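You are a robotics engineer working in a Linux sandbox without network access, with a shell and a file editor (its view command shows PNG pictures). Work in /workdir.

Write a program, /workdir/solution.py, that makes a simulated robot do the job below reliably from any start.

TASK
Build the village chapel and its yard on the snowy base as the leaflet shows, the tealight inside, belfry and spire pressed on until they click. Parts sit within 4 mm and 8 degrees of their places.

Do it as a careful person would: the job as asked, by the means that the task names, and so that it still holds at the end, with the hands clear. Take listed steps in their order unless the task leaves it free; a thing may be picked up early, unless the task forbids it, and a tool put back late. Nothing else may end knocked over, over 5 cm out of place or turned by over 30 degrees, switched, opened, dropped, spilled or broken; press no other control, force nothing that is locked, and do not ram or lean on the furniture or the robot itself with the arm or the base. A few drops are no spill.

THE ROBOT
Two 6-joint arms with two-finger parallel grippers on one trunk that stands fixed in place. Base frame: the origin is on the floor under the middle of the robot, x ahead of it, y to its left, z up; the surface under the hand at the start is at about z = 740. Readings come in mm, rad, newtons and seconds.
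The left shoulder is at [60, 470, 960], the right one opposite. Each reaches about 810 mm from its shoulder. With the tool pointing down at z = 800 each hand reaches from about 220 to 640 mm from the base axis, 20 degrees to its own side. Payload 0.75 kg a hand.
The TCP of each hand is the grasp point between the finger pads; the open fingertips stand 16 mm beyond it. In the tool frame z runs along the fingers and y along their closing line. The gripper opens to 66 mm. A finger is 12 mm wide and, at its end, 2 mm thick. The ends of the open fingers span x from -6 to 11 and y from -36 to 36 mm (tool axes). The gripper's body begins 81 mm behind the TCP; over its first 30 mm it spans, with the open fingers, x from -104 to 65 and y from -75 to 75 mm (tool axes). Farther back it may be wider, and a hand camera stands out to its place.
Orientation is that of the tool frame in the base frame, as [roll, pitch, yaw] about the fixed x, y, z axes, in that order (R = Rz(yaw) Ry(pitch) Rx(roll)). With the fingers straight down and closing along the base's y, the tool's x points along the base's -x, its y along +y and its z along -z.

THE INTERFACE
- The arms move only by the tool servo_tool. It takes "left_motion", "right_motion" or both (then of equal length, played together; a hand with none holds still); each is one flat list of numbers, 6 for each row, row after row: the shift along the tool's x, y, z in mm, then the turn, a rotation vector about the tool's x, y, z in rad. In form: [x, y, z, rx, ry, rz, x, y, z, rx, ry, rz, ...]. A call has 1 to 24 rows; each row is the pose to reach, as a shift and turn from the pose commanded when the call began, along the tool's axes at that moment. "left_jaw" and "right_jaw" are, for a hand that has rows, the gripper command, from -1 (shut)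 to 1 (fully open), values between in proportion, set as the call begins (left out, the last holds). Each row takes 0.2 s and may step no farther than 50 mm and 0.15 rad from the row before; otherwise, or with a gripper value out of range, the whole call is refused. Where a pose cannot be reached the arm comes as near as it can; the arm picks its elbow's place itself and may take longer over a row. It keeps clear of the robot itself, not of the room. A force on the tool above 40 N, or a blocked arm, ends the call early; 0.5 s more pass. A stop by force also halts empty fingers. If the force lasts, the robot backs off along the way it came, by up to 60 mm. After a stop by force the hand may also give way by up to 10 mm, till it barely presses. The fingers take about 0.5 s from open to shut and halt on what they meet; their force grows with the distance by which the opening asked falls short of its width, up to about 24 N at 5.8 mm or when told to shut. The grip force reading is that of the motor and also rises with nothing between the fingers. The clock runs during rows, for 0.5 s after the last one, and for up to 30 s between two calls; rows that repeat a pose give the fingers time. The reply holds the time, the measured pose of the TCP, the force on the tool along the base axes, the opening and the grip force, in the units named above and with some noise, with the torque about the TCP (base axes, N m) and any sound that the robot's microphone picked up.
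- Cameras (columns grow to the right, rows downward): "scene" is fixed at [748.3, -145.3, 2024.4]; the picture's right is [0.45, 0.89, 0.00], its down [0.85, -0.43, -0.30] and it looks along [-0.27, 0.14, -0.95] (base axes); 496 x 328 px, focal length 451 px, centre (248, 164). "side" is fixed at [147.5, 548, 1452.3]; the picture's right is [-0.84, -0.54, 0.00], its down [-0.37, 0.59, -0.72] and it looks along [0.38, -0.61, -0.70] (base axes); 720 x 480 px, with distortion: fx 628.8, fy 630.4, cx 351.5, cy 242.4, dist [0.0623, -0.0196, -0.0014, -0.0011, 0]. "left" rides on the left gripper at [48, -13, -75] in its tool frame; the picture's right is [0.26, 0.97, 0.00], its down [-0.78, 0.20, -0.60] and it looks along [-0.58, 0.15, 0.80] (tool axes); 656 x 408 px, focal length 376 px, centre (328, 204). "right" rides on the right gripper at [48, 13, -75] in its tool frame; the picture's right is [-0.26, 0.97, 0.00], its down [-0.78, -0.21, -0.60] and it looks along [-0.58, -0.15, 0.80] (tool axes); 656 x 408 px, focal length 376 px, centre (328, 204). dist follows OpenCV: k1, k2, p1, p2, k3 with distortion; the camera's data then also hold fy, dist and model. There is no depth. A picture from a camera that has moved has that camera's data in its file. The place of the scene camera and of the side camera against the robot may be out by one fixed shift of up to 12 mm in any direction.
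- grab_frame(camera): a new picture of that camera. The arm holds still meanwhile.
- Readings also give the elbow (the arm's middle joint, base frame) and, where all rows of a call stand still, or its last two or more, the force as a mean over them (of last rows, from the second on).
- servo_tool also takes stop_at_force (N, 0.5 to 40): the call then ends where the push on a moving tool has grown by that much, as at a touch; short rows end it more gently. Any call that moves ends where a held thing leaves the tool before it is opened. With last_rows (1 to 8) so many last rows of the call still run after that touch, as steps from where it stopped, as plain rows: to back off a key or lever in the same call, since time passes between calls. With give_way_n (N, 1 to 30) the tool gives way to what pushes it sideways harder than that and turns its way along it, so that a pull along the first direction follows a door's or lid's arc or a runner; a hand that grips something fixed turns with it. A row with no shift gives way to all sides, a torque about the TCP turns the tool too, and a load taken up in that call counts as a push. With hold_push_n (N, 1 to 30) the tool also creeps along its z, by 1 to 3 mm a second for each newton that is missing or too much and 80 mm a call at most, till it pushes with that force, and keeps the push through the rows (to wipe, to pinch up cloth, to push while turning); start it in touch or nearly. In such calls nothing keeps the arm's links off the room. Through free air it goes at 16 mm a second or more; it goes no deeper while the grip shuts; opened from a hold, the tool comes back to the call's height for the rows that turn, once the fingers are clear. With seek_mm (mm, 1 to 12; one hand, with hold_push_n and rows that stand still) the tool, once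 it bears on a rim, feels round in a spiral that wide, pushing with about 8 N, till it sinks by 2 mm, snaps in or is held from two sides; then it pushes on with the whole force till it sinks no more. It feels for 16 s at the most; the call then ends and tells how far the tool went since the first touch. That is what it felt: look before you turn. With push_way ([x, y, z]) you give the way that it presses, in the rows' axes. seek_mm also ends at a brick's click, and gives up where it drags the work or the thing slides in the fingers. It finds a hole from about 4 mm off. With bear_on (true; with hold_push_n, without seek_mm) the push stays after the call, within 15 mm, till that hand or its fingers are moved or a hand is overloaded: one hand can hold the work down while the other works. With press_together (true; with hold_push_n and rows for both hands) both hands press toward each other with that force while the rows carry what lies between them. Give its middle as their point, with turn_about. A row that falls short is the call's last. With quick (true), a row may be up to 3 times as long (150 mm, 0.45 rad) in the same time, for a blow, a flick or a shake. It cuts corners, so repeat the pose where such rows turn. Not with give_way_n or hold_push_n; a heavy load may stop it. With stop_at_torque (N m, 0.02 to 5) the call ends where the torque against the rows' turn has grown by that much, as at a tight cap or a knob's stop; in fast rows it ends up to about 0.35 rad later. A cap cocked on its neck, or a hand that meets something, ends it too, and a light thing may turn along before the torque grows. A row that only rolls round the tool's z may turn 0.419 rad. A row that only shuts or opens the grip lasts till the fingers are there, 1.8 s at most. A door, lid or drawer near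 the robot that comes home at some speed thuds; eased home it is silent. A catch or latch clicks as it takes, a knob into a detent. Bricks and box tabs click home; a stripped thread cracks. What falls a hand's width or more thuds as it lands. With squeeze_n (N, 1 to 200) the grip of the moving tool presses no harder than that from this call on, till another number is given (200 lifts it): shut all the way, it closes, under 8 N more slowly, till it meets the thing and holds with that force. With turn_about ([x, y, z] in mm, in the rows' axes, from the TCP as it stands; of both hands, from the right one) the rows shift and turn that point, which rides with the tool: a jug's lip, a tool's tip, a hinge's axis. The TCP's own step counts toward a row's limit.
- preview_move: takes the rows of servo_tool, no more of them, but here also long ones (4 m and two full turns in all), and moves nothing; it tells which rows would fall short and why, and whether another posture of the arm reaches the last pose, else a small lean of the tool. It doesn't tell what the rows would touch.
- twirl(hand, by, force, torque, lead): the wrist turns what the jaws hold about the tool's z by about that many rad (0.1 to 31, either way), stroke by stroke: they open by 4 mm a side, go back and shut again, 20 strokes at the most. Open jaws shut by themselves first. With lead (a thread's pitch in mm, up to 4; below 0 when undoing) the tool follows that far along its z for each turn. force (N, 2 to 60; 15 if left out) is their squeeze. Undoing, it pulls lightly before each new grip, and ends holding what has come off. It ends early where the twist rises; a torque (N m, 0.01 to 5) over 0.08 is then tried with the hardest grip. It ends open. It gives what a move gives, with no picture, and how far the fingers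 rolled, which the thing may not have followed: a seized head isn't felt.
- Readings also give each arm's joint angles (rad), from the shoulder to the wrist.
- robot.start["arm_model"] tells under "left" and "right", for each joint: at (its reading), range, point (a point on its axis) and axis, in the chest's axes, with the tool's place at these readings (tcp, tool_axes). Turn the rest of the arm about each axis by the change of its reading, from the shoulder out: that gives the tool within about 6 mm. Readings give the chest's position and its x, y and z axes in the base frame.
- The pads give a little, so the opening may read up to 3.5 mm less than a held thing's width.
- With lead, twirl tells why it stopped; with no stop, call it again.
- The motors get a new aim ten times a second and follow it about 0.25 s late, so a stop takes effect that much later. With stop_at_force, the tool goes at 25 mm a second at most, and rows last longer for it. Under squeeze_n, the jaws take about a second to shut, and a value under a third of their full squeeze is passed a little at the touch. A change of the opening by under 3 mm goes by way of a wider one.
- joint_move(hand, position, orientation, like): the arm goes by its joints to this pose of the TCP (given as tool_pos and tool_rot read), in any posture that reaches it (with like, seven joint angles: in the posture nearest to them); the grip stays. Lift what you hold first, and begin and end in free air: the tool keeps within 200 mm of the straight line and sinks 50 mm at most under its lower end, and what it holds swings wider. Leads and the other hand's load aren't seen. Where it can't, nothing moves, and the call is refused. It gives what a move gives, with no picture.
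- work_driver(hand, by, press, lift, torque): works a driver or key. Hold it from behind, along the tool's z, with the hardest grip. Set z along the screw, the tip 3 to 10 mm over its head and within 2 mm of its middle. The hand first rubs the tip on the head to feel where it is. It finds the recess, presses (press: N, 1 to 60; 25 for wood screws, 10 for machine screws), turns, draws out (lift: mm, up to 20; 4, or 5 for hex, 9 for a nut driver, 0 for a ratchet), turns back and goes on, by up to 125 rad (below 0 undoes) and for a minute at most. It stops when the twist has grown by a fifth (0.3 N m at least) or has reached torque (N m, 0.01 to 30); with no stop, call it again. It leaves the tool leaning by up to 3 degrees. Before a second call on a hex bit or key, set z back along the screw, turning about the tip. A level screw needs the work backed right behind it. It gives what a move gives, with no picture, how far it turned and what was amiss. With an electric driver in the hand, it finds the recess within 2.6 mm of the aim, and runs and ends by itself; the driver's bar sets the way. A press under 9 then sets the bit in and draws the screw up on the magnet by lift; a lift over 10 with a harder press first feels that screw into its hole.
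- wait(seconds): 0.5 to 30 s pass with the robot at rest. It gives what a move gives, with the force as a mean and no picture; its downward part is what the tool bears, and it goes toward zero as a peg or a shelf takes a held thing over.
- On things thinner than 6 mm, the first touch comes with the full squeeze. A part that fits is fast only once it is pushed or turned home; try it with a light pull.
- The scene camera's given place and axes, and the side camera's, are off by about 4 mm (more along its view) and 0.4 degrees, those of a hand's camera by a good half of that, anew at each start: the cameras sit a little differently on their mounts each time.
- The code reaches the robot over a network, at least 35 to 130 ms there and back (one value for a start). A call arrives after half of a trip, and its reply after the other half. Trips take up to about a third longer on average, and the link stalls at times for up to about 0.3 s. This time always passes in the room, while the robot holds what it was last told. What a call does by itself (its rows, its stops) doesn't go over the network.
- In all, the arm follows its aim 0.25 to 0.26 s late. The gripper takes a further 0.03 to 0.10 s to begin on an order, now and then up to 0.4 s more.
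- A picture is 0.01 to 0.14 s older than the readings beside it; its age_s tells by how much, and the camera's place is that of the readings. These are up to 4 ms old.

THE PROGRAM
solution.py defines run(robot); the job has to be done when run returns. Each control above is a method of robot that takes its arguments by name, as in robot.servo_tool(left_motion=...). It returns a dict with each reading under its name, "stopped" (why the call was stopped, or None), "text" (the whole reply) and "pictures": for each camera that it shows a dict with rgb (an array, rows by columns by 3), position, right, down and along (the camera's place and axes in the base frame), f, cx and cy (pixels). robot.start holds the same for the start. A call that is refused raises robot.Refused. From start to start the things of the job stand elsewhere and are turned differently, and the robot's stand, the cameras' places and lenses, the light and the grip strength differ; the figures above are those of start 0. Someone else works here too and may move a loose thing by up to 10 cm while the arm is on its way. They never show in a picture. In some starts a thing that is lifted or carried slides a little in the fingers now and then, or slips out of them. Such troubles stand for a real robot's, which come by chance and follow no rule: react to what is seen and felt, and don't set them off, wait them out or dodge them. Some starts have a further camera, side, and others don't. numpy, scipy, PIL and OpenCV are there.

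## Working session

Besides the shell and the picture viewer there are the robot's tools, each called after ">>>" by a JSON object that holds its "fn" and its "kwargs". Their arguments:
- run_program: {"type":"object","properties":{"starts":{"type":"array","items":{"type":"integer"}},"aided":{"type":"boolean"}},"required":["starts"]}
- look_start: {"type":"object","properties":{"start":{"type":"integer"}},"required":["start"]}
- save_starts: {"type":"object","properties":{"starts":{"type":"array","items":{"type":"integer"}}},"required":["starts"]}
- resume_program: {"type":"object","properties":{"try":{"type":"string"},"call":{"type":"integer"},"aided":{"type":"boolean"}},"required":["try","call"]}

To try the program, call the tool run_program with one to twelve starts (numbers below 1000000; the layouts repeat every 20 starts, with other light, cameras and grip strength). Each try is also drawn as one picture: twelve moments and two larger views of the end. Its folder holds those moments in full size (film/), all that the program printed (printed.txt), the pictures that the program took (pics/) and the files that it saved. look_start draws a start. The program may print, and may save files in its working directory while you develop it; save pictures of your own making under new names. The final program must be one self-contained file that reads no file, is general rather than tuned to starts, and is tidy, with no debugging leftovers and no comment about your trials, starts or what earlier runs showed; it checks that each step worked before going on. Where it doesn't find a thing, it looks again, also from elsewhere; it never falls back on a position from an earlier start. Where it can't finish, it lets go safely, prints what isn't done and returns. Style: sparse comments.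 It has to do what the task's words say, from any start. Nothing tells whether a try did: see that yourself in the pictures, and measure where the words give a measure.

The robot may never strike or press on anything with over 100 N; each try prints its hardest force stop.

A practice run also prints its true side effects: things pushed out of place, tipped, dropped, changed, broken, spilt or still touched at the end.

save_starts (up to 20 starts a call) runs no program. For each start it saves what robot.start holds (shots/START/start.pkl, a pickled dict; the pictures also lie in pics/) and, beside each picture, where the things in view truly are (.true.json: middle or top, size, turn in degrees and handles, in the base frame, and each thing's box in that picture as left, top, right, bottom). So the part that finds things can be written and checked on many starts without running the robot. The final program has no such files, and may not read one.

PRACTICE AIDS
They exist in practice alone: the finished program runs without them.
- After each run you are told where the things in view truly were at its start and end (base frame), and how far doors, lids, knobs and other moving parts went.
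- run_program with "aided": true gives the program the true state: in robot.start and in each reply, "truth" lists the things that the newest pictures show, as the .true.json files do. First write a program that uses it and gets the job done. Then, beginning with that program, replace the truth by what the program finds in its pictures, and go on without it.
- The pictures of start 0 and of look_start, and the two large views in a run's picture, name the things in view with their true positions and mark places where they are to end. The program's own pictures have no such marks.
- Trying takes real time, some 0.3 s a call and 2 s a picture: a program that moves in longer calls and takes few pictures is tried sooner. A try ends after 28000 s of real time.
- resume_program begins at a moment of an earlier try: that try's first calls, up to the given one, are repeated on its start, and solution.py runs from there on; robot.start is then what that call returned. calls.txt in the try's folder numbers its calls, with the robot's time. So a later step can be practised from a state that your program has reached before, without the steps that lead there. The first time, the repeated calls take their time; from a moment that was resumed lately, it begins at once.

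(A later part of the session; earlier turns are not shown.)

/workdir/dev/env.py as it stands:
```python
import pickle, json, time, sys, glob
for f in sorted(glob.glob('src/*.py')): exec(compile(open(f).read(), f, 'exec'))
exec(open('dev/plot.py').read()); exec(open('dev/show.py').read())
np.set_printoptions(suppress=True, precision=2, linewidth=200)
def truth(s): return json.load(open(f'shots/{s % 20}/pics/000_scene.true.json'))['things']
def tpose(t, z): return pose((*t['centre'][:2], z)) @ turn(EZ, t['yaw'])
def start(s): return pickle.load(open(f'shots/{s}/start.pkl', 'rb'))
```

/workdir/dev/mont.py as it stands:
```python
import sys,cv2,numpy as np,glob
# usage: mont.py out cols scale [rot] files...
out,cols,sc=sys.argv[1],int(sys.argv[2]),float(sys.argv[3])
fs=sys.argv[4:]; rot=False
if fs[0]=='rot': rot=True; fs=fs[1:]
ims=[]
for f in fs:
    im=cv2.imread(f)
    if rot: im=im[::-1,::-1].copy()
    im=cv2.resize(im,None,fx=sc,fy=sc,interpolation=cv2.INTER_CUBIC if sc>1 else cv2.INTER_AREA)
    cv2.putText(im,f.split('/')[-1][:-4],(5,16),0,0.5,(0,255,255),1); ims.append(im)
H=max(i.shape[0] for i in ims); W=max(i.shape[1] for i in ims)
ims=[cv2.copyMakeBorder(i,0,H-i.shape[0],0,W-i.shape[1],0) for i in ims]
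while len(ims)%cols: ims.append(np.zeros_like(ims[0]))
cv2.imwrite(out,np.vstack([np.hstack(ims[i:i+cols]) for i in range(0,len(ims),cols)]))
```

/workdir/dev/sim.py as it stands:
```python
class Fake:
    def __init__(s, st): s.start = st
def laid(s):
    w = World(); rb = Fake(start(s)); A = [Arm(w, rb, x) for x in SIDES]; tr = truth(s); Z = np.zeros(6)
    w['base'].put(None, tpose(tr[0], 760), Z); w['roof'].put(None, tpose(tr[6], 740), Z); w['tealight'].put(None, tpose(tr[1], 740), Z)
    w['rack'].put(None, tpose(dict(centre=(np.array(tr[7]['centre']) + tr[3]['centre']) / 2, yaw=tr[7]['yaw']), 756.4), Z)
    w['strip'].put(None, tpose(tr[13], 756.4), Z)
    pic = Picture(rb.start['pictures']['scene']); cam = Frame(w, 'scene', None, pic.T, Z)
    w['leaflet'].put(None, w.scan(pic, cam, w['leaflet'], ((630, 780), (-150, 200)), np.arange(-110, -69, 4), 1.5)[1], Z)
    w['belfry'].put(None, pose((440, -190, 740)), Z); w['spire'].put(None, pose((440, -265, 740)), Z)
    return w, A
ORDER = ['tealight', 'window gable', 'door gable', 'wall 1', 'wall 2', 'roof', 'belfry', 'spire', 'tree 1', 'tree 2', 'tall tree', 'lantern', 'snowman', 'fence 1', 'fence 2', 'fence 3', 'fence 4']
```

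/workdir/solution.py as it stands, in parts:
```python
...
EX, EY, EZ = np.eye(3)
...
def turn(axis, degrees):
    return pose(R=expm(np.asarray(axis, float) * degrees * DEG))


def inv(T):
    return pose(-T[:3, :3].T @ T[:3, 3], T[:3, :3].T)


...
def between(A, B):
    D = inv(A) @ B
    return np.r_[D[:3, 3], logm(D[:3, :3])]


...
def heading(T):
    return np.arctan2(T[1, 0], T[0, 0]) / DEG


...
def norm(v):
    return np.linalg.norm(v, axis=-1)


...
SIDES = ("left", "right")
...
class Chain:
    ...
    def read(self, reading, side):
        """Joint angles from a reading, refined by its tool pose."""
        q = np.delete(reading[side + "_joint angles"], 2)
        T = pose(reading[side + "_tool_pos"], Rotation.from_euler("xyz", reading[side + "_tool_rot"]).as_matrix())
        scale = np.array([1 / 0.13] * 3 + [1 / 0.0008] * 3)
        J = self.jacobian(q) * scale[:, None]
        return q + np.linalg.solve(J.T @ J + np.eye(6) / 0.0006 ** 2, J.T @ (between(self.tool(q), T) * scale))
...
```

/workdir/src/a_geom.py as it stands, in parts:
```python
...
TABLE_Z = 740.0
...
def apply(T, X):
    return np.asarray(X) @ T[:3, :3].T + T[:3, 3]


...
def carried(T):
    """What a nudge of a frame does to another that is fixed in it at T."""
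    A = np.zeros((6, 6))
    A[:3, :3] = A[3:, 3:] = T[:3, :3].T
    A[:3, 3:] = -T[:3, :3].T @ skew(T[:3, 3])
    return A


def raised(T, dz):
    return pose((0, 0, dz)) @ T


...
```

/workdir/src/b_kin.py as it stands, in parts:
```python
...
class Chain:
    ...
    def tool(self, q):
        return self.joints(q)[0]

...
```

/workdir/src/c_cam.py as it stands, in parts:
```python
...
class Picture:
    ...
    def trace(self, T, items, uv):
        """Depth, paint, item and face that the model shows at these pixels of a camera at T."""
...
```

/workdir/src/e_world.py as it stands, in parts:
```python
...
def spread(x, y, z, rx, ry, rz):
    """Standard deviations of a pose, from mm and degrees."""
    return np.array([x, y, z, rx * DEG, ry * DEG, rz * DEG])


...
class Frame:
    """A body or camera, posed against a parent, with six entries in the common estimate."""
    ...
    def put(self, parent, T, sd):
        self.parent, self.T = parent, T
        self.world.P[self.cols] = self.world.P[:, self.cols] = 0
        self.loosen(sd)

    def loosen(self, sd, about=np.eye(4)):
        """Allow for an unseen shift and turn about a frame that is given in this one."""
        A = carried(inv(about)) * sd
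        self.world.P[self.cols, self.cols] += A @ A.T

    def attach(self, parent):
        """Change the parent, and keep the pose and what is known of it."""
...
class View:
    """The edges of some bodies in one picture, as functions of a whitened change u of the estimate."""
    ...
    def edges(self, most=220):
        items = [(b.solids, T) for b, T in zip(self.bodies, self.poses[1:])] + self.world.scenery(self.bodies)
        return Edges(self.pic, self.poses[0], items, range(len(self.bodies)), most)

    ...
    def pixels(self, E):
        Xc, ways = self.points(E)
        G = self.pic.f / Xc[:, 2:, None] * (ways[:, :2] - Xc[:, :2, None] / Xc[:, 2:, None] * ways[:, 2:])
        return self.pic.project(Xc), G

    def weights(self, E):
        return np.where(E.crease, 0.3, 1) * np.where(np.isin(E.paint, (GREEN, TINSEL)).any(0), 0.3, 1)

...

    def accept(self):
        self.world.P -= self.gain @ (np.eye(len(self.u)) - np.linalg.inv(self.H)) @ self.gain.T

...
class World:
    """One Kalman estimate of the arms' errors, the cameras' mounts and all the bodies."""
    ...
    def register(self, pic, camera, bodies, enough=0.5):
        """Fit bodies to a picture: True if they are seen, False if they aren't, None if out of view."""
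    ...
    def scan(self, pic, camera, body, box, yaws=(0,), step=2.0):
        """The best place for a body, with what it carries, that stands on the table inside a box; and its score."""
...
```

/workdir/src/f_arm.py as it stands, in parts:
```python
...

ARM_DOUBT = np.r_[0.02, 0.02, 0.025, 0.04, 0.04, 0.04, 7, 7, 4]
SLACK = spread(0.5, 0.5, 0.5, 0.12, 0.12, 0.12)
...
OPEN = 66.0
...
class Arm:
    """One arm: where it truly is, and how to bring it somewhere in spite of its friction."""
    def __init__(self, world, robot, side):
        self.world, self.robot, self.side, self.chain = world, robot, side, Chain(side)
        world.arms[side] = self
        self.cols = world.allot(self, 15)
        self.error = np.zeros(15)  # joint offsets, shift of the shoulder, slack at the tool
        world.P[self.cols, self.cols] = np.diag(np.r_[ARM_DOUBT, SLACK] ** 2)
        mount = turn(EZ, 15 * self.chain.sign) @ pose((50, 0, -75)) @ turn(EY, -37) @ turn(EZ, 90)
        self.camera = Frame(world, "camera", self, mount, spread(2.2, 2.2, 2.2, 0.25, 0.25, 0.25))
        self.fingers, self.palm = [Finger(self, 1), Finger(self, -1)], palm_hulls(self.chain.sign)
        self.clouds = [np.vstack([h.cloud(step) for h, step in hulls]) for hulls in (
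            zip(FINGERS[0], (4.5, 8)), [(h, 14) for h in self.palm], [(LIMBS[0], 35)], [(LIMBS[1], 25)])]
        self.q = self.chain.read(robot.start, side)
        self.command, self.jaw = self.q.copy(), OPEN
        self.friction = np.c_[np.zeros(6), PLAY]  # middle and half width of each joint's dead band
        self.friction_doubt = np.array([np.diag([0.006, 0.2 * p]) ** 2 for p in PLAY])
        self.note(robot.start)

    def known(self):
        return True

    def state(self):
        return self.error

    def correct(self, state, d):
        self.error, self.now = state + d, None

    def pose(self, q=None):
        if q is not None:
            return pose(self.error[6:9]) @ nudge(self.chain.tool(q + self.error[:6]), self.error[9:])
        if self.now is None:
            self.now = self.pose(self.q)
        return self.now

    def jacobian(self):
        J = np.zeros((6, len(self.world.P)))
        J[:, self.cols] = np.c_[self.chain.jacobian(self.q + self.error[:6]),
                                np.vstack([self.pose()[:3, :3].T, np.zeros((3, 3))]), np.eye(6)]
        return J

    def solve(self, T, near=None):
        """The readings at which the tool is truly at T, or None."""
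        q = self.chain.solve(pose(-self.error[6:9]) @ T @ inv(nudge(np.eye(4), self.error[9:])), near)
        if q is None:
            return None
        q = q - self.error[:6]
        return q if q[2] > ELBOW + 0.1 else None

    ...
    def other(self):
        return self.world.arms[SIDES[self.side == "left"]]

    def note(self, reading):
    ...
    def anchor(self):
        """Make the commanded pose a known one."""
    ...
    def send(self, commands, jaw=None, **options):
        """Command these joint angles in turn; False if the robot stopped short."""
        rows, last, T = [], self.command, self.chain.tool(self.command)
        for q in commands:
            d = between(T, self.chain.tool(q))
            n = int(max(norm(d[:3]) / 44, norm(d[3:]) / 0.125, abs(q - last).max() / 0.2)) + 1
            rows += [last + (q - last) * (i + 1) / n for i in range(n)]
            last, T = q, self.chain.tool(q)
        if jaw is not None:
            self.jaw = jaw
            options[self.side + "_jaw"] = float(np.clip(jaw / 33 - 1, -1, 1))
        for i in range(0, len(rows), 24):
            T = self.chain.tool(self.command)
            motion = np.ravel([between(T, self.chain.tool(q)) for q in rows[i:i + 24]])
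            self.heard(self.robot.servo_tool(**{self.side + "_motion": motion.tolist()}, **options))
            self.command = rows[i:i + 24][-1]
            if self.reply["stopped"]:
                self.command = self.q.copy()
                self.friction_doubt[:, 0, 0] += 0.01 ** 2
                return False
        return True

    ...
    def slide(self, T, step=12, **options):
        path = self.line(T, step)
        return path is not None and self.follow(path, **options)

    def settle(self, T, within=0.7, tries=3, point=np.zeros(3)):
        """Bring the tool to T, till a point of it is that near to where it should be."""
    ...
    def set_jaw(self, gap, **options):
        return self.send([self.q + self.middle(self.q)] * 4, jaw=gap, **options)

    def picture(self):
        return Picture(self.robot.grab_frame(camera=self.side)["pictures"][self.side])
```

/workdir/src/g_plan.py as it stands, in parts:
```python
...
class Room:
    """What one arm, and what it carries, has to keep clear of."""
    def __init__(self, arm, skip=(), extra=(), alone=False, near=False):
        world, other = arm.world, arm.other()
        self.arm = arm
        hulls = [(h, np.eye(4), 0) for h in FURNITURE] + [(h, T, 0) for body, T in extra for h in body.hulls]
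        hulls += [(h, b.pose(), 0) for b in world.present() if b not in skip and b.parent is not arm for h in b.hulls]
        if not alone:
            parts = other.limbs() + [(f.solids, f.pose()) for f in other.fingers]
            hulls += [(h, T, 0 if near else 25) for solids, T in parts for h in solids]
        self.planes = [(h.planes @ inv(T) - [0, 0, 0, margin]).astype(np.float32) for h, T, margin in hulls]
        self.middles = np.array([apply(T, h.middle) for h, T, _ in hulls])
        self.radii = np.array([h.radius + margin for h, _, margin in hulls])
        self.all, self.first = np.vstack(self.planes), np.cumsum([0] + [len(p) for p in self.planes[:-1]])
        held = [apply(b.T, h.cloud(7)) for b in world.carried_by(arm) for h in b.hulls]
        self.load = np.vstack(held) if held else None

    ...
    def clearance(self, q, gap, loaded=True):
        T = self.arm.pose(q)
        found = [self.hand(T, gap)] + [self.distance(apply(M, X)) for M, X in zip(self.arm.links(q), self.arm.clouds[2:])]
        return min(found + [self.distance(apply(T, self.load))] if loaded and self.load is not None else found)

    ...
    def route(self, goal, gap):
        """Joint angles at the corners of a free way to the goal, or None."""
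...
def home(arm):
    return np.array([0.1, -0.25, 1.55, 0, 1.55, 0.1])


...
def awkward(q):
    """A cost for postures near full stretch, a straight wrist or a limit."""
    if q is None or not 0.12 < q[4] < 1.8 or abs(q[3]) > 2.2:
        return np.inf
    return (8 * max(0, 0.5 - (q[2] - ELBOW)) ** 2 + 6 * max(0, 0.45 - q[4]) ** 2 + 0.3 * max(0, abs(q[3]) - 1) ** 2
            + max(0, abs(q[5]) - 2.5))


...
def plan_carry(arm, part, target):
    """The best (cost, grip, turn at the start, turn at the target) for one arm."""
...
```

```bash
cd /workdir; cat >> src/g_plan.py <<'EOF'


def viewpoint(arm, bodies, point, interest, distances=(170, 240), heights=(20, 40, 62), avoid=()):
    """The posture from which a hand's camera learns most about the rows of interest, or None."""
    room, world, here, options = Room(arm), arm.world, arm.q, []
    back = turn(EX, -5) @ inv(arm.camera.T)
    for far, up, around in itertools.product(distances, heights, range(0, 360, 20)):
        eye = pose(point) @ turn(EZ, around) @ turn(EY, 90 + up) @ pose((0, 0, -far))
        found = [arm.solve(eye @ turn(EZ, roll) @ back) for roll in range(0, 360, 30)]
        found = [(awkward(q) + 0.05 * norm(q - here), q) for q in found if q is not None]
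        options += sorted(found, key=lambda f: f[0])[:1]
    options = [(cost, q) for cost, q in sorted(options, key=lambda f: f[0])
               if cost < 1.5 and all(norm(q - a) > 0.3 for a in avoid) and room.clearance(q, arm.gap) > 22]
    scored, prior = [], np.trace(interest @ world.P @ interest.T)
    for cost, q in options[::len(options) // 24 + 1]:
        arm.q, arm.now = q, None
        learnt = View(world, arm.sample, arm.camera, bodies).promise(interest)
        scored.append((np.log(prior - learnt) + 0.3 * cost, q))
    arm.q, arm.now = here, None
    return [q for _, q in sorted(scored, key=lambda s: s[0])]
EOF
python - <<'EOF'
import re
p='src/e_world.py'; s=open(p).read()
s=s.replace('''    def accept(self):
''','''    def promise(self, interest):
        """By how much such a picture would lessen the variance of some rows of the estimate."""
        E = self.edges(100)
        J = np.einsum("ni,nij->nj", E.n, self.pixels(E)[1])
        one, A = np.eye(len(self.u)), interest @ self.gain
        return np.trace(A @ (one - np.linalg.inv(J.T * (0.4 * self.weights(E)) @ J + one)) @ A.T)

    def accept(self):
''')
s=s.replace('''    def state(self):
        return self.T

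    def correct(self, state, d):
        self.T = None''','''    def against(self, other, at=np.eye(4)):
        """How a frame in this one moves against another body, with turns as mm at a finger's length."""
        J = carried(at) @ self.jacobian() - carried(inv(other.pose()) @ self.pose() @ at) @ other.jacobian()
        return J * np.array([1, 1, 1, 30, 30, 30])[:, None]

    def state(self):
        return self.T

    def correct(self, state, d):
        self.T = None''')
open(p,'w').write(s)
p='src/f_arm.py'; s=open(p).read()
s=s.replace('''        self.note(robot.start)

''','''        self.sample = Picture(robot.start["pictures"][side])
        self.note(robot.start)

''')
open(p,'w').write(s)
EOF
cat > src/h_task.py <<'EOF'


# ---------------------------------------------------------------- the job

WHOLE_TABLE = ((250, 800), (-320, 290))
AREAS = {  # where to search first, and among which headings
    "base": (((380, 620), (-150, 120)), np.arange(-114, -65, 4)),
    "rack": (((360, 560), (90, 290)), np.arange(-110, -69, 4)),
    "strip": (((240, 450), (-160, 80)), np.arange(-118, -61, 4)),
    "roof": (((380, 680), (-320, -120)), np.arange(-120, -59, 7.5)),
    "leaflet": (((630, 780), (-150, 200)), np.arange(-110, -69, 4))}
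LOOSE = ("tealight", "belfry", "spire")


class Stuck(Exception):
    pass


class Builder:
    def __init__(self, robot):
        self.robot, self.world = robot, World()
        self.left, self.right = self.arms = [Arm(self.world, robot, side) for side in SIDES]
        self.scene = Frame(self.world, "scene", None, Picture(robot.start["pictures"]["scene"]).T, spread(5, 5, 7, 0.4, 0.4, 0.4))
        self.base = self.world["base"]

    def go(self, arm, q, gap=None):
        """Take an arm to a posture along a free way."""
        way = Room(arm).route(q, arm.gap if gap is None else max(gap, arm.gap))
        if way is None:
            return False
        path = [a + (b - a) * s for a, b in zip(way, way[1:]) for s in (0.5, 1)]
        return arm.follow(path, jaw=gap)

    def look(self, arm, bodies, enough=0.45):
        return self.world.register(arm.picture(), arm.camera, bodies, enough)

    def study(self, arm, bodies, point, interest, **options):
        """Look at some bodies from where it tells most."""
        for q in viewpoint(arm, bodies, point, interest, **options)[:3]:
            if self.go(arm, q):
                return self.look(arm, bodies)
        return None

    def survey(self):
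        world = self.world
        for arm in self.arms:
            world.register(arm.sample, arm.camera, arm.fingers)
            arm.anchor()
            arm.follow([home(arm)])
        pic = Picture(self.robot.grab_frame(camera="scene")["pictures"]["scene"])
        for name, (box, yaws) in AREAS.items():
            score, T = world.scan(pic, self.scene, world[name], box, yaws, 1.5)
            world[name].put(None, T, spread(8, 8, 0.2, 0.05, 0.05, 3))
        for name in AREAS:
            world.register(pic, self.scene, [world[name]], 0.3)
        for arm, board in ((self.left, "rack"), (self.right, "strip")):
            interest = np.eye(len(world.P))[arm.cols][:9] * np.r_[np.full(6, 300), 1, 1, 1][:, None]
            bodies = [self.base, world[board], world["roof"]]
            for far in (380, 300, 260, 220):
                self.study(arm, bodies, self.base.pose()[:3, 3], interest, distances=(far,), heights=(40, 60, 80))
            self.go(arm, home(arm))


def run(robot):
    Builder(robot).survey()
EOF
cat > dev/hooks.py <<'EOF'


# ======== dev hooks
import pickle, time, os
np.set_printoptions(suppress=True, precision=2, linewidth=200)
class Counted:
    def __init__(s, robot, n=0): s._r, s.n, s.Refused, s.start = robot, n, robot.Refused, robot.start
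    def __getattr__(s, k):
        def f(**kw):
            s.n += 1; r = getattr(s._r, k)(**kw)
            if r.get('stopped'): LOG('  STOPPED', r['stopped'])
            if r.get('truth'): s.truth = r['truth']
            return r
        return f
RB = None; T0 = time.time(); LOGF = None
def LOG(*a):
    global LOGF
    if LOGF is None: LOGF = open('log.txt', 'w')
    print(f'[{RB.n if RB else 0} {time.time() - T0:.0f}s]', *[round(x, 2) if isinstance(x, float) else x for x in a], file=LOGF, flush=True)
def dump(b):
    w = b.world
    idx = {id(f): i for i, f in enumerate(w.frames)}
    fr = [({k: v for k, v in f.__dict__.items() if k in ('error', 'q', 'command', 'jaw', 'friction', 'friction_doubt', 'gap', 'grip', 'force')} if isinstance(f, Arm) else
           dict(T=f.T, parent=None if f.parent is None else idx[id(f.parent)], name=f.name)) for f in w.frames]
    import copy
    return copy.deepcopy(dict(P=w.P, frames=fr, n=RB.n if RB else 0, extra={k: v for k, v in b.__dict__.items() if isinstance(v, (list, dict, set, float, int, str)) and k != 'arms'}))
def restore(b, d):
    w = b.world; w.P = d['P'].copy()
    for f, x in zip(w.frames, d['frames']):
        if isinstance(f, Arm): f.__dict__.update(x); f.now = None
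        else: f.T, f.parent = x['T'], None if x['parent'] is None else w.frames[x['parent']]
    b.__dict__.update(d['extra'])
def save(b, name): pickle.dump(dump(b), open(f'st_{name}.pkl', 'wb')); LOG('saved', name)
BUILD = None
_init = Builder.__init__
def init(s, robot):
    global BUILD
    _init(s, robot); BUILD = s
Builder.__init__ = init
_pinit = Picture.__init__
def pinit(s, data): _pinit(s, data); s.n = RB.n if RB else 0; s.data = data
Picture.__init__ = pinit
_fit = View.fit
def fit(v):
    if RB is not None:
        os.makedirs('v', exist_ok=True)
        names = [getattr(x, 'name', 'finger') for x in v.bodies]
        k = len([f for f in os.listdir('v') if f.startswith(f'{v.pic.n:04d}') and f.endswith('pkl')])
        tag = f'v/{v.pic.n:04d}_{k}'
        d = dict(v.pic.data); d['rgb'] = cv2.imencode('.png', d['rgb'])[1] if k == 0 else None
        pickle.dump(dict(state=dump(BUILD), pic=d, cam=v.world.frames.index(v.frames[0]), bodies=names), open(tag + '.pkl', 'wb'))
    before = [inv(v.poses[0]) @ T for T in v.poses[1:]]
    share = _fit(v)
    if RB is not None:
        side = getattr(v.frames[0].parent, 'side', 'scene')
        if share is None: LOG('  view', side, names, None)
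        else:
            per = [f'{n}:{v.met[(v.E.owner == i) & ~v.E.crease].sum()}/{((v.E.owner == i) & ~v.E.crease).sum()}' for i, n in enumerate(names)]
            LOG('  view', side, ' '.join(per), f'share {share:.2f} |u| {norm(v.u):.1f} moved', between(before[0], inv(v.poses[0]) @ v.poses[1]) * [1, 1, 1, 57.3, 57.3, 57.3])
            im = (255 * (v.pic.rgb / 255) ** 0.8).astype(np.uint8)[:, :, ::-1].copy()
            for u, m in zip(v.pixels(v.E)[0], v.met): cv2.circle(im, tuple(np.round(u * 8).astype(int)), 5, (0, 255, 0) if m else (255, 0, 255), -1, cv2.LINE_AA, 3)
            cv2.imwrite(tag + '.jpg', im, [cv2.IMWRITE_JPEG_QUALITY, 92])
    return share
View.fit = fit
_follow = Arm.follow
def follow(s, path, *a, **k):
    ok = _follow(s, path, *a, **k)
    LOG('  move', s.side, ok, 'at', s.pose()[:3, 3].round(1), 'miss', s.pose()[:3, 3] - s.pose(path[-1])[:3, 3], 'dq', ((s.q - path[-1]) * 1000).round(0), 'F', s.force, 'gap', s.gap)
    return ok
Arm.follow = follow
_run = run
def run(robot):
    global RB
    RB = Counted(robot)
    try: (dev if 'dev' in globals() else _run)(RB)
    finally:
        if BUILD: save(BUILD, 'end')
def resumed(robot, path):
    d = pickle.load(open('/workdir/runs/' + path, 'rb')); robot.n = d['n']
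    st = pickle.load(open('/workdir/shots/0/start.pkl', 'rb'))
    import glob
    first = {}
    for f in sorted(glob.glob('/workdir/runs/' + path.split('/')[0] + '/first.pkl')): st = pickle.load(open(f, 'rb'))
    now = robot.start; robot.start = st
    pickle.dump(st, open('first.pkl', 'wb'))
    b = Builder(robot); restore(b, d); return b
def fresh(robot):
    pickle.dump(robot.start, open('first.pkl', 'wb')); return Builder(robot)
EOF
cat > dev/mk.sh <<'EOF'
#!/bin/bash
# mk.sh [experiment file]
cd /workdir; cat src/*.py dev/hooks.py $1 > solution.py; python -c "import ast;ast.parse(open('solution.py').read())"
EOF
chmod +x dev/mk.sh
cat > dev/x1.py <<'EOF'
def dev(robot):
    b = fresh(robot); b.survey(); save(b, 'survey')
    for a in b.arms: print(a.side, a.error[:6]*1000, a.error[6:9], np.sqrt(np.diag(b.world.P)[a.cols])[:9]*np.r_[[1000]*6,1,1,1], a.friction.T*1000)
    for n in AREAS: print(n, b.world[n].pose()[:3,3], heading(b.world[n].pose()))
EOF
dev/mk.sh dev/x1.py
cat > /tmp/a.py <<'EOF'
exec(open('dev/env.py').read()); exec(open('dev/sim.py').read())
w,A=laid(0)
for a in A: a.q=home(a); a.now=None
a=A[0]
interest = np.eye(len(w.P))[a.cols][:9] * np.r_[np.full(6, 300), 1, 1, 1][:, None]
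t=time.time(); qs=viewpoint(a,[w['base'],w['rack'],w['roof']],w['base'].pose()[:3,3],interest,(380,),(40,60,80)); print(time.time()-t,len(qs)); print(np.array(qs[:4]))
t=time.time(); print(Room(a).route(qs[0],66), time.time()-t)
EOF
python /tmp/a.py
```

```text
0.4859323501586914 22
[[ 0.28  0.75  0.96  0.69  1.67 -0.56]
 [ 1.22  0.83  0.7  -0.37  1.33  1.75]
 [ 1.17  0.62  1.06 -0.3   1.35  0.96]
 [ 0.62  0.51  1.08  0.5   1.39  0.53]]
[array([ 0.1 , -0.25,  1.55,  0.  ,  1.55,  0.1 ]), array([ 0.28,  0.75,  0.96,  0.69,  1.67, -0.56])] 0.04158949851989746
```

```bash
cd /workdir; python - <<'EOF'
p='src/g_plan.py'; s=open(p).read()
s=s.replace("self.planes = [(h.planes @ inv(T) - [0, 0, 0, margin])","hulls = [(h, T, margin + arm.caution) for h, T, margin in hulls]\n        self.planes = [(h.planes @ inv(T) - [0, 0, 0, margin])")
open(p,'w').write(s)
p='src/f_arm.py'; s=open(p).read()
s=s.replace("self.command, self.jaw = self.q.copy(), OPEN","self.command, self.jaw, self.caution = self.q.copy(), OPEN, 45")
open(p,'w').write(s)
p='src/h_task.py'; s=open(p).read()
s=s.replace('''                self.study(arm, bodies, self.base.pose()[:3, 3], interest, distances=(far,), heights=(40, 60, 80))
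            self.go(arm, home(arm))
''','''                if self.study(arm, bodies, self.base.pose()[:3, 3], interest, distances=(far,), heights=(40, 60, 80)):
                    arm.caution /= 2
            self.go(arm, home(arm))
            arm.caution = 0
''')
open(p,'w').write(s)
EOF
dev/mk.sh dev/x1.py
```

```text
(no output)
```

>>> {"fn": "run_program", "kwargs": {"starts": [0,1]}}

```text
start 0: the program crashed; ended at 5 s after 4 calls; force stops 0; side effects: none; picture: runs/009_start0/film.png
truly, at the start (base frame, mm): snowy base middle [546.0, -9.0, 750.0], turned -91.0 degrees; battery tealight middle [302.0, -249.0, 761.0], turned -97.0 degrees; door gable middle [563.0, 200.0, 804.0], turned -90.0 degrees; window gable middle [602.0, 200.0, 804.0], turned -90.0 degrees; chapel wall middle [485.0, 199.0, 778.0], turned -90.0 degrees; chapel wall middle [524.0, 199.0, 778.0], turned -90.0 degrees; snowy roof middle [549.0, -228.0, 784.0], turned -96.0 degrees; picket fence middle [329.0, 198.0, 766.0], turned -90.0 degrees; picket fence middle [368.0, 198.0, 766.0], turned -90.0 degrees; picket fence middle [407.0, 198.0, 766.0], turned -90.0 degrees; picket fence middle [446.0, 199.0, 766.0], turned -90.0 degrees; snowman middle [330.0, 57.0, 776.0], turned -77.0 degrees; brush tree middle [343.0, -1.0, 781.0], turned -77.0 degrees; brush tree middle [357.0, -60.0, 781.0], turned -77.0 degrees; street lantern middle [370.0, -118.0, 790.0], turned -77.0 degrees; tall brush tree middle [384.0, -177.0, 796.0], turned -77.0 degrees
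truly, at the end (base frame, mm): snowy base middle [546.0, -9.0, 750.0], turned -91.0 degrees; battery tealight middle [302.0, -249.0, 761.0], turned -97.0 degrees; door gable middle [563.0, 200.0, 804.0], turned -90.0 degrees; window gable middle [602.0, 200.0, 804.0], turned -90.0 degrees; chapel wall middle [485.0, 199.0, 778.0], turned -90.0 degrees; chapel wall middle [524.0, 199.0, 778.0], turned -90.0 degrees; snowy roof middle [549.0, -228.0, 784.0], turned -96.0 degrees; picket fence middle [329.0, 198.0, 766.0], turned -90.0 degrees; picket fence middle [368.0, 198.0, 766.0], turned -90.0 degrees; picket fence middle [407.0, 198.0, 766.0], turned -90.0 degrees; picket fence middle [446.0, 199.0, 766.0], turned -90.0 degrees; snowman middle [330.0, 57.0, 776.0], turned -77.0 degrees; brush tree middle [343.0, -1.0, 781.0], turned -77.0 degrees; brush tree middle [357.0, -60.0, 781.0], turned -77.0 degrees; street lantern middle [370.0, -118.0, 790.0], turned -77.0 degrees; tall brush tree middle [384.0, -177.0, 796.0], turned -77.0 degrees
Traceback (most recent call last):
  File "solution.py", line 1429, in run
    try: (dev if 'dev' in globals() else _run)(RB)
         ~~~~~~~~~~~~~~~~~~~~~~~~~~~~~~~~~~~~~^^^^
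  File "solution.py", line 1444, in dev
    b = fresh(robot); b.survey(); save(b, 'survey')
                      ~~~~~~~~^^
  File "solution.py", line 1336, in survey
    arm.follow([home(arm)])
    ~~~~~~~~~~^^^^^^^^^^^^^
  File "solution.py", line 1421, in follow
    ok = _follow(s, path, *a, **k)
  File "solution.py", line 1053, in follow
    if not self.send(commands + commands[-1:], **options):
           ~~~~~~~~~^^^^^^^^^^^^^^^^^^^^^^^^^^^^^^^^^^^^^
  File "solution.py", line 1028, in send
    self.heard(self.robot.servo_tool(**{self.side + "_motion": motion.tolist()}, **options))
               ~~~~~~~~~~~~~~~~~~~~~^^^^^^^^^^^^^^^^^^^^^^^^^^^^^^^^^^^^^^^^^^^^^^^^^^^^^^^
  File "solution.py", line 1364, in f
    s.n += 1; r = getattr(s._r, k)(**kw)
                  ~~~~~~~~~~~~~~~~^^^^^^
Refused: row 1 steps farther than a row can; nothing moved

start 1: the program ran to its end; ended at 49 s after 23 calls; force stops 0; side effects: none; picture: runs/009_start1/film.png
truly, at the start (base frame, mm): snowy base middle [502.0, -30.0, 750.0], turned -84.0 degrees; battery tealight middle [329.0, -262.0, 761.0], turned -78.0 degrees; door gable middle [531.0, 197.0, 804.0], turned -86.0 degrees; window gable middle [570.0, 200.0, 804.0], turned -86.0 degrees; chapel wall middle [453.0, 193.0, 778.0], turned -86.0 degrees; chapel wall middle [492.0, 195.0, 778.0], turned -86.0 degrees; snowy roof middle [592.0, -250.0, 784.0], turned -90.0 degrees; picket fence middle [297.0, 183.0, 766.0], turned -86.0 degrees; picket fence middle [336.0, 185.0, 766.0], turned -86.0 degrees; picket fence middle [375.0, 188.0, 766.0], turned -86.0 degrees; picket fence middle [414.0, 190.0, 766.0], turned -86.0 degrees; snowman middle [330.0, 68.0, 776.0], turned -90.0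 degrees; brush tree middle [331.0, 8.0, 781.0], turned -90.0 degrees; brush tree middle [331.0, -52.0, 781.0], turned -90.0 degrees; street lantern middle [331.0, -112.0, 790.0], turned -90.0 degrees; tall brush tree middle [331.0, -172.0, 796.0], turned -90.0 degrees
truly, at the end (base frame, mm): snowy base middle [502.0, -30.0, 750.0], turned -84.0 degrees; battery tealight middle [329.0, -262.0, 761.0], turned -78.0 degrees; door gable middle [531.0, 197.0, 804.0], turned -86.0 degrees; window gable middle [570.0, 200.0, 804.0], turned -86.0 degrees; chapel wall middle [453.0, 193.0, 778.0], turned -86.0 degrees; chapel wall middle [492.0, 195.0, 778.0], turned -86.0 degrees; snowy roof middle [592.0, -250.0, 784.0], turned -90.0 degrees; picket fence middle [297.0, 183.0, 766.0], turned -86.0 degrees; picket fence middle [336.0, 185.0, 766.0], turned -86.0 degrees; picket fence middle [375.0, 188.0, 766.0], turned -86.0 degrees; picket fence middle [414.0, 190.0, 766.0], turned -86.0 degrees; snowman middle [330.0, 68.0, 776.0], turned -90.0 degrees; brush tree middle [331.0, 8.0, 781.0], turned -90.0 degrees; brush tree middle [331.0, -52.0, 781.0], turned -90.0 degrees; street lantern middle [331.0, -112.0, 790.0], turned -90.0 degrees; tall brush tree middle [331.0, -172.0, 796.0], turned -90.0 degrees
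left [  2.11   5.74  -8.3    9.67  -9.29 -21.57] [-4.41  2.28 -0.95] [5.2  6.12 6.5  1.99 3.27 3.65 3.62 3.18 1.85] [[-0.75 -1.02 -8.02  0.96 -2.38 -0.71]
 [ 2.85 20.56  8.62  2.4   3.38  3.79]]
right [ 17.23   7.57  -2.6  -80.81  12.05  49.97] [-1.93  7.89 -0.51] [5.27 4.74 4.97 1.4  2.45 3.64 3.58 3.11 1.54] [[-0.71 -5.86 -3.88  0.79 -5.77 -1.71]
 [ 3.01 20.62  8.58  2.48  3.35  4.31]]
base [499.91 -28.97 759.98] -84.51294887715956
rack [433.23 192.78 756.42] -86.62648786299454
strip [328.87 -50.05 756.43] -89.93210460865366
roof [ 589.09 -248.43  739.94] -90.2434819209328
leaflet [662.97  17.98 740.03] -90.39568464722744
```

```bash
cd /workdir; cat runs/009_start1/log.txt | cut -c1-220; python dev/mont.py view/p.png 3 0.75 $(ls runs/009_start1/v/*.jpg | tail -8)
```

```text
[0 0s]   view left finger:53/72 finger:61/72 share 0.79 |u| 1.2 moved [-1.76 -0.41  1.2  -0.02  0.13  0.08]
[2 2s]   move left True at [ 387.6  435.3 1150.3] miss [-0.79 -1.84 -3.88] dq [ 7.  2.  9. -1. -0.  2.] F [ 3.8 -0.9  3.2] gap 65.9
[2 3s]   view right finger:64/72 finger:54/72 share 0.82 |u| 0.9 moved [-1.54  0.09  0.43 -0.05  0.08  0.08]
[4 4s]   move right True at [ 388.1 -437.5 1149.9] miss [-0.34 -0.46 -4.27] dq [-1.  3.  9. -0.  0. -2.] F [4.1 0.5 3.2] gap 65.8
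[5 7s]   view scene base:166/166 share 1.00 |u| 0.5 moved [ 0.51  1.59  0.35  0.03 -0.01  1.31]
[5 7s]   view scene rack:153/157 share 0.97 |u| 0.6 moved [ 1.27  2.53 -2.45  0.06 -0.04 -0.77]
[5 7s]   view scene strip:90/91 share 0.99 |u| 0.4 moved [-2.23 -2.47 -0.42 -0.03  0.02 -0.08]
[5 7s]   view scene roof:216/220 share 0.98 |u| 0.2 moved [ 0.63  0.19  0.67  0.01 -0.   -0.34]
[5 7s]   view scene leaflet:142/142 share 1.00 |u| 2.2 moved [-2.72 -2.73  3.29 -0.42  0.02 -0.39]
[6 10s]   move left True at [281.3 -24.2 940.7] miss [ 1.7   2.29 -7.02] dq [-6.  8.  8.  6. -3.  3.] F [-1.6  4.5 -0.4] gap 65.9
[7 11s]   view left base:213/220 rack:26/31 roof:128/129 share 0.97 |u| 1.6 moved [-5.25 10.42  4.9   0.74  0.49  1.65]
[8 14s]   move left True at [485.1  77.6 937.1] miss [ 1.61  0.65 -2.61] dq [ -1.   9. -12.  -9.   3.  -8.] F [-7.8  2.9 -1.5] gap 65.9
[9 15s]   view left base:211/220 rack:3/15 roof:94/115 share 0.88 |u| 2.0 moved [ 2.61  0.46  0.81 -0.36  0.15  0.31]
[10 16s]   move left True at [486.2  56.8 905.5] miss [-1.46 -0.16  0.5 ] dq [ 2. -7. 11. -2. -4.  6.] F [-6.8  4.3 -0.1] gap 65.9
[11 17s]   view left base:220/220 rack:0/2 roof:106/116 share 0.96 |u| 0.4 moved [-0.12 -0.02 -0.02 -0.01  0.03 -0.02]
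[12 18s]   move left True at [407.    5.9 841. ] miss [-1.52  1.17 -3.64] dq [-0.  8. -6.  7. 13. -3.] F [ 3.6 -4.  -2.3] gap 65.9
[13 19s]   view left base:212/215 rack:15/23 roof:127/135 share 0.95 |u| 1.8 moved [ 0.33  0.1  -0.85 -0.06 -0.16  0.13]
[14 21s]   move left True at [ 385.4  439.3 1160.1] miss [-2.25  0.67  5.62] dq [ -0. -18.   2.  -2.  -7.   3.] F [ 4.8 -0.5  3.3] gap 65.9
[15 23s]   move right True at [ 392.4 -119.4 1006. ] miss [ 0.67 -0.39 -5.66] dq [-1.  8.  5. -2. -5.  4.] F [-5.2 -4.6 -1. ] gap 65.8
[16 24s]   view right base:218/220 strip:42/42 roof:65/67 share 0.99 |u| 3.3 moved [-20.49  -6.39  12.9   -1.01   4.98   1.51]
[17 26s]   move right True at [ 519.  -134.2  938. ] miss [-1.12 -0.69 -1.26] dq [ 1. -3.  6. -7. -0. -7.] F [-8.9 -2.5 -0.5] gap 65.8
[18 27s]   view right base:216/220 strip:44/67 roof:25/25 share 0.91 |u| 1.0 moved [ 1.09 -0.9  -0.65 -0.18 -0.12  0.09]
[19 29s]   move right True at [398.7  53.7 869.4] miss [-2.36  2.05 -1.73] dq [ 1.  1.  0. 14. -5.  6.] F [-4.4 -8.   0. ] gap 65.8
[20 29s]   view right base:211/217 strip:21/21 roof:128/156 share 0.91 |u| 2.7 moved [ 1.47  0.9   1.8  -0.32 -0.7  -0.09]
[21 32s]   move right True at [527.5 -87.3 868.8] miss [-1.16  0.3  -2.8 ] dq [  1.   7.  -6. -11.  11.   6.] F [ 5.8  3.4 -2.1] gap 65.8
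[22 33s]   view right base:220/220 strip:20/24 roof:0/0 share 0.98 |u| 3.0 moved [-0.68 -2.17  0.13 -0.55  0.14  0.28]
[23 35s]   move right True at [ 385.6 -438.7 1157.5] miss [-1.37  0.94  5.56] dq [  1.  -7. -10.   5.   5.  -4.] F [4.1 0.9 3.7] gap 65.8
[23 35s] saved survey
[23 35s] saved end
```

View /workdir/view/p.png

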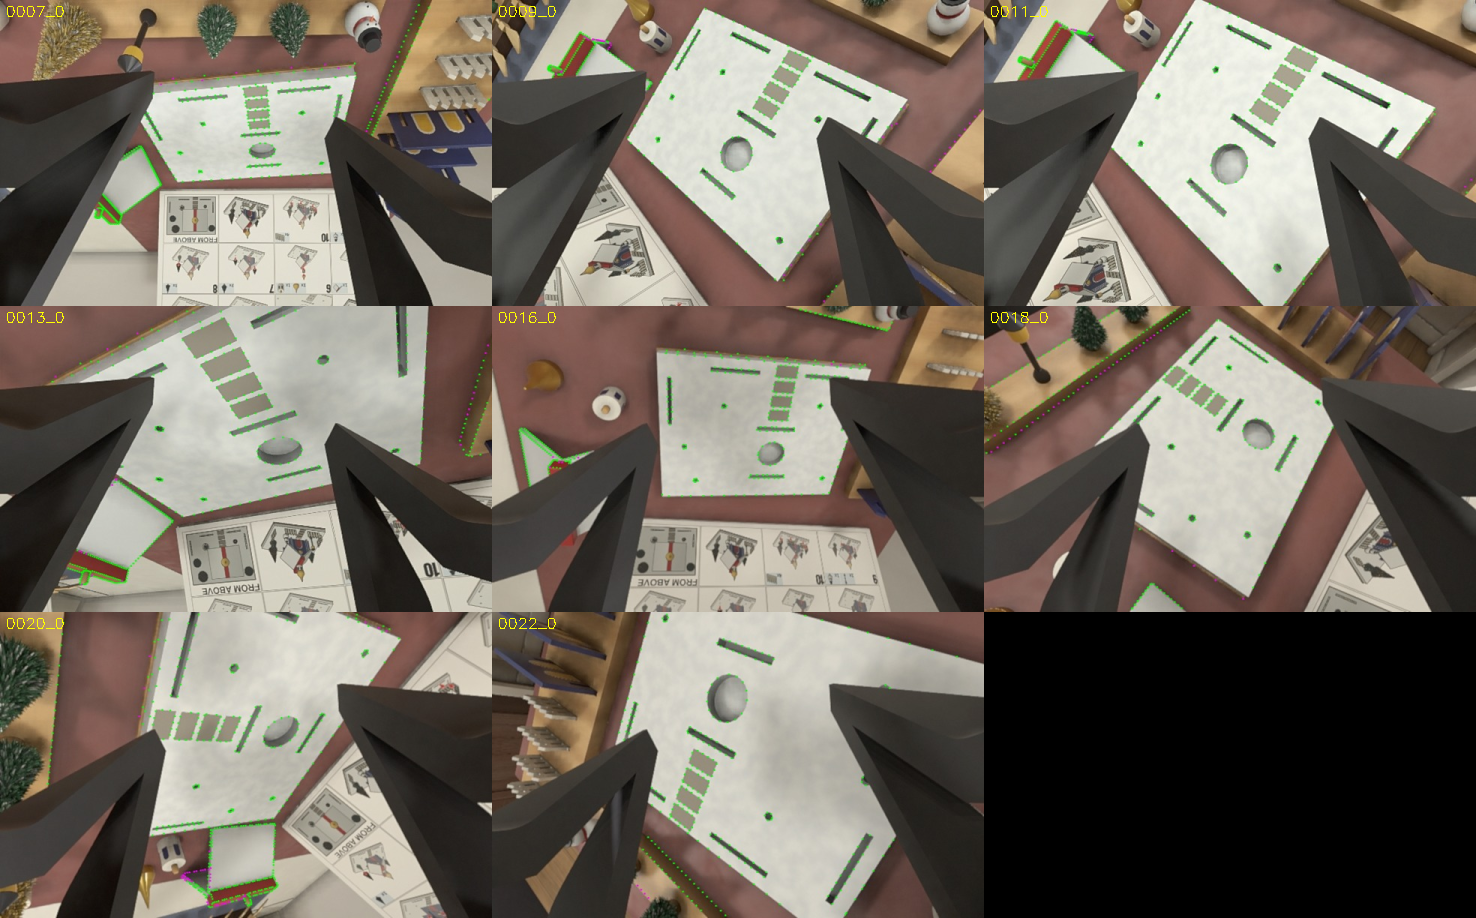

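```bash
cd /workdir; python - <<'EOF'
p='src/f_arm.py'; s=open(p).read()
s=s.replace('''        rows, last, T = [], self.command, self.chain.tool(self.command)
        for q in commands:
            d = between(T, self.chain.tool(q))
            n = int(max(norm(d[:3]) / 44, norm(d[3:]) / 0.125, abs(q - last).max() / 0.2)) + 1
            rows += [last + (q - last) * (i + 1) / n for i in range(n)]
            last, T = q, self.chain.tool(q)
''','''        rows = []
        for a, b in zip([self.command] + commands, commands):
            pace = np.array([self.chain.jacobian(a + (b - a) * s) @ (b - a) for s in np.linspace(0, 1, 5)])
            n = int(max(norm(pace[:, :3]).max() / 45, norm(pace[:, 3:]).max() / 0.13, abs(b - a).max() / 0.2)) + 1
            rows += [a + (b - a) * (i + 1) / n for i in range(n)]
''')
s=s.replace("ARM_DOUBT = np.r_[0.02, 0.02, 0.025, 0.04, 0.04, 0.04, 7, 7, 4]","ARM_DOUBT = np.r_[0.02, 0.02, 0.025, 0.05, 0.045, 0.05, 7, 7, 4]")
open(p,'w').write(s)
p='src/h_task.py'; s=open(p).read()
s=s.replace('''

def run(robot):''','''
    def overview(self, arm, x, y):
        """Take a picture of a part of the table from above."""
        interest = self.base.against(arm)
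        for q in viewpoint(arm, [self.base], np.array([x, y, TABLE_Z]), 0 * interest + 1e-3, distances=(330,), heights=(75, 85))[:3]:
            if self.go(arm, q, OPEN):
                return arm.picture()

    def find_loose(self):
        arm = self.right
        for x, y in ((380, -215), (500, -215)):
            missing = [self.world[name] for name in LOOSE if not self.world[name].known()]
            pic = missing and self.overview(arm, x, y)
            for part in missing:
                score, T = self.world.scan(pic, arm.camera, part, ((x - 130, x + 130), (y - 120, y + 120)))
                LOG(part.name, score, T[:3, 3])
                part.put(None, T, spread(4, 4, 0.2, 0.1, 0.1, 0))
                if score < 0.1 or not self.world.register(pic, arm.camera, [part], 0.55):
                    part.put(None, None, np.zeros(6))

    def target(self, part, angle=0):
        return self.base.pose() @ PLACES[part.name] @ turn(EZ, angle)

    def fetch(self, arm, part, grip):
        """Grasp a part, the tool at this pose in its frame, and lift it."""
        how = HANDLING[part.kind]
        near = [part] + [part.parent] * (part.parent is not None)
        self.study(arm, near, apply(part.pose(), (0, 0, 25)), part.against(arm))
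        self.go(arm, arm.solve(raised(part.pose() @ grip, 30)), how.opening)
        self.look(arm, near)
        arm.slide(part.pose() @ grip)
        self.look(arm, [part])
        arm.settle(part.pose() @ grip)
        arm.set_jaw(0)
        LOG("gap", arm.gap, arm.grip, between(arm.pose(), part.pose() @ grip))
        part.attach(arm)
        pad = inv(part.T) @ pose(PAD)
        part.loosen(spread(0.8, 1.5, 0.8, 1.5, 1.5, 1.5), pad)
        arm.slide(raised(arm.pose(), 35), free=False)
        self.look(arm, [part])


def run(robot):''')
open(p,'w').write(s)
EOF
cat > dev/x1.py <<'EOF'
def dev(robot):
    b = fresh(robot); b.survey(); save(b, 'survey'); b.find_loose(); save(b, 'found')
    w = b.world
    for n in LOOSE: print(n, w[n].known() and w[n].pose()[:3,3])
    part = w['tealight']; arm = b.right
    cost, grip, a0, a1 = plan_carry(arm, part, b.target(part)); LOG(cost, a0, a1)
    b.fetch(arm, part, turn(EZ, a0) @ grip); save(b, 'held')
    T = lambda dz: raised(b.target(part, a1 - a0), dz) @ inv(part.T)
    b.go(arm, arm.solve(T(60)))
    b.study(b.left, [part, b.base], part.pose()[:3, 3], part.against(b.base), heights=(0, 8, 16))
    arm.slide(T(14)); b.look(arm, [part, b.base])
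    b.study(b.left, [part, b.base], part.pose()[:3, 3], part.against(b.base))
    save(b, 'hover')
EOF
dev/mk.sh dev/x1.py
```

```text
(no output)
```

>>> {"fn": "run_program", "kwargs": {"starts": [1]}}

```text
start 1: the program ran to its end; ended at 75 s after 41 calls; force stops 0; side effects: ch light is still touched; ch light does not stay where it was left; picture: runs/010_start1/film.png
truly, at the start (base frame, mm): snowy base middle [502.0, -30.0, 750.0], turned -84.0 degrees; battery tealight middle [329.0, -262.0, 761.0], turned -78.0 degrees; door gable middle [531.0, 197.0, 804.0], turned -86.0 degrees; window gable middle [570.0, 200.0, 804.0], turned -86.0 degrees; chapel wall middle [453.0, 193.0, 778.0], turned -86.0 degrees; chapel wall middle [492.0, 195.0, 778.0], turned -86.0 degrees; snowy roof middle [592.0, -250.0, 784.0], turned -90.0 degrees; picket fence middle [297.0, 183.0, 766.0], turned -86.0 degrees; picket fence middle [336.0, 185.0, 766.0], turned -86.0 degrees; picket fence middle [375.0, 188.0, 766.0], turned -86.0 degrees; picket fence middle [414.0, 190.0, 766.0], turned -86.0 degrees; snowman middle [330.0, 68.0, 776.0], turned -90.0 degrees; brush tree middle [331.0, 8.0, 781.0], turned -90.0 degrees; brush tree middle [331.0, -52.0, 781.0], turned -90.0 degrees; street lantern middle [331.0, -112.0, 790.0], turned -90.0 degrees; tall brush tree middle [331.0, -172.0, 796.0], turned -90.0 degrees
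truly, at the end (base frame, mm): snowy base middle [502.0, -30.0, 750.0], turned -84.0 degrees; battery tealight middle [523.0, -8.0, 792.0], turned 168.0 degrees; door gable middle [531.0, 197.0, 804.0], turned -86.0 degrees; window gable middle [570.0, 200.0, 804.0], turned -86.0 degrees; chapel wall middle [453.0, 193.0, 778.0], turned -86.0 degrees; chapel wall middle [492.0, 195.0, 778.0], turned -86.0 degrees; snowy roof middle [592.0, -250.0, 784.0], turned -90.0 degrees; picket fence middle [297.0, 183.0, 766.0], turned -86.0 degrees; picket fence middle [336.0, 185.0, 766.0], turned -86.0 degrees; picket fence middle [375.0, 188.0, 766.0], turned -86.0 degrees; picket fence middle [414.0, 190.0, 766.0], turned -86.0 degrees; snowman middle [330.0, 68.0, 776.0], turned -90.0 degrees; brush tree middle [331.0, 8.0, 781.0], turned -90.0 degrees; brush tree middle [331.0, -52.0, 781.0], turned -90.0 degrees; street lantern middle [331.0, -112.0, 790.0], turned -90.0 degrees; tall brush tree middle [331.0, -172.0, 796.0], turned -90.0 degrees
tealight [ 324.05 -258.61  739.99]
belfry [ 478.29 -208.59  740.  ]
spire [ 460.8  -274.68  740.  ]
```

```bash
cd /workdir; tail -n +27 runs/010_start1/log.txt | cut -c1-220; python dev/mont.py view/p.png 3 0.8 $(ls runs/010_start1/v/*.jpg | tail -9)
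```

```text
[24 41s]   move right True at [ 382.2 -439.4 1156.1] miss [-1.43 -1.47  6.56] dq [ -4. -14.  -6.   0.  -3.  -4.] F [4.6 0.9 2.7] gap 65.8
[24 41s] saved survey
[25 43s]   move right True at [ 335.6 -253.9  965.9] miss [-0.63 -0.14 -5.71] dq [ 5. 12.  4. -8. -4.  6.] F [ 0.5 -0.1  1.2] gap 65.8
[26 44s] tealight 0.39791158 [ 323.44 -258.22  740.  ]
[26 44s]   view right tealight:79/79 share 1.00 |u| 0.3 moved [ 0.31 -0.62 -0.29 -0.   -0.02  0.01]
[26 44s] belfry 0.47256213 [ 478.46 -208.23  740.  ]
[26 44s]   view right belfry:100/118 share 0.85 |u| 0.3 moved [-0.55 -0.38  0.04  0.04 -0.03 -0.01]
[26 44s] spire 0.35093683 [ 461.76 -274.86  740.  ]
[26 44s]   view right spire:52/55 share 0.95 |u| 0.3 moved [-1.23  0.21  0.01  0.    0.01 -0.01]
[26 44s] saved found
[26 44s] 1.78 150 120
[27 46s]   move right True at [ 283.9 -296.4  821.8] miss [3.35 0.79 3.55] dq [ -7.  -8.  -6.   6.   8. -11.] F [ 3.5  1.6 -2.2] gap 65.8
[28 47s]   view right tealight:121/135 share 0.90 |u| 2.2 moved [-1.47  0.81 -1.67 -0.08 -0.03  0.04]
[29 50s]   move right True at [ 322.4 -257.4  793.2] miss [-1.58  1.02 -2.48] dq [ 6.  5.  3. -1. -7.  3.] F [1.4 0.  1.5] gap 54.1
[30 51s]   view right tealight:93/122 share 0.76 |u| 1.5 moved [-1.04  0.48 -0.25  0.05 -0.03 -0.04]
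[31 52s]   move right True at [ 323.5 -259.4  765.5] miss [-0.11 -1.33 -0.53] dq [-3.  4. -3. -4.  7.  2.] F [-1.2 -0.2  1.9] gap 54.1
[32 53s]   view right tealight:99/134 share 0.74 |u| 0.4 moved [-0.12  0.11 -0.    0.    0.01 -0.  ]
[33 54s]   move right True at [ 324.  -257.5  765.5] miss [ 0.34  0.58 -0.57] dq [-1.  0.  2.  6. -7. -4.] F [ 3.1  1.3 -3.1] gap 54.1
[34 54s]   move right True at [ 325.  -257.4  767.2] miss [1.31 0.66 1.09] dq [ 0. -0. -6. -3.  6.  9.] F [-1.7 -0.9 -1.2] gap 54.1
[35 55s]   move right True at [ 323.8 -258.   765.5] miss [ 0.17  0.04 -0.58] dq [ 0.  0.  2.  1. -5.  2.] F [3.  1.  0.4] gap 54.1
[36 56s] gap 34.1 32.5 [-0.52  0.36 -0.5  -0.   -0.   -0.  ]
[37 58s]   move right True at [ 324.  -258.3  800.3] miss [-0.08 -0.44 -0.13] dq [ 1. -2.  3. -3. -4.  5.] F [-0.7 -0.7 -3.3] gap 34.1
[38 59s]   view right tealight:80/127 share 0.63 |u| 0.5 moved [ 0.1   0.59  0.22  0.06 -0.18 -0.01]
[38 59s] saved held
[39 62s]   move right True at [521.   -7.5 838.5] miss [-1.98 -0.76 -0.69] dq [ 2. -2.  5. -1.  5.  8.] F [-0.5 -1.7  1.9] gap 34.1
[40 64s]   move right True at [522.8  -6.1 795.4] miss [0.08 0.87 2.09] dq [ 1. -2. -3.  0.  2. -4.] F [0.4 1.2 0.9] gap 34.1
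[41 64s]   view right tealight:55/124 base:38/39 share 0.57 |u| 0.8 moved [-0.12  0.11 -0.1   0.09  0.1  -0.01]
[41 64s] saved hover
[41 64s] saved end
```

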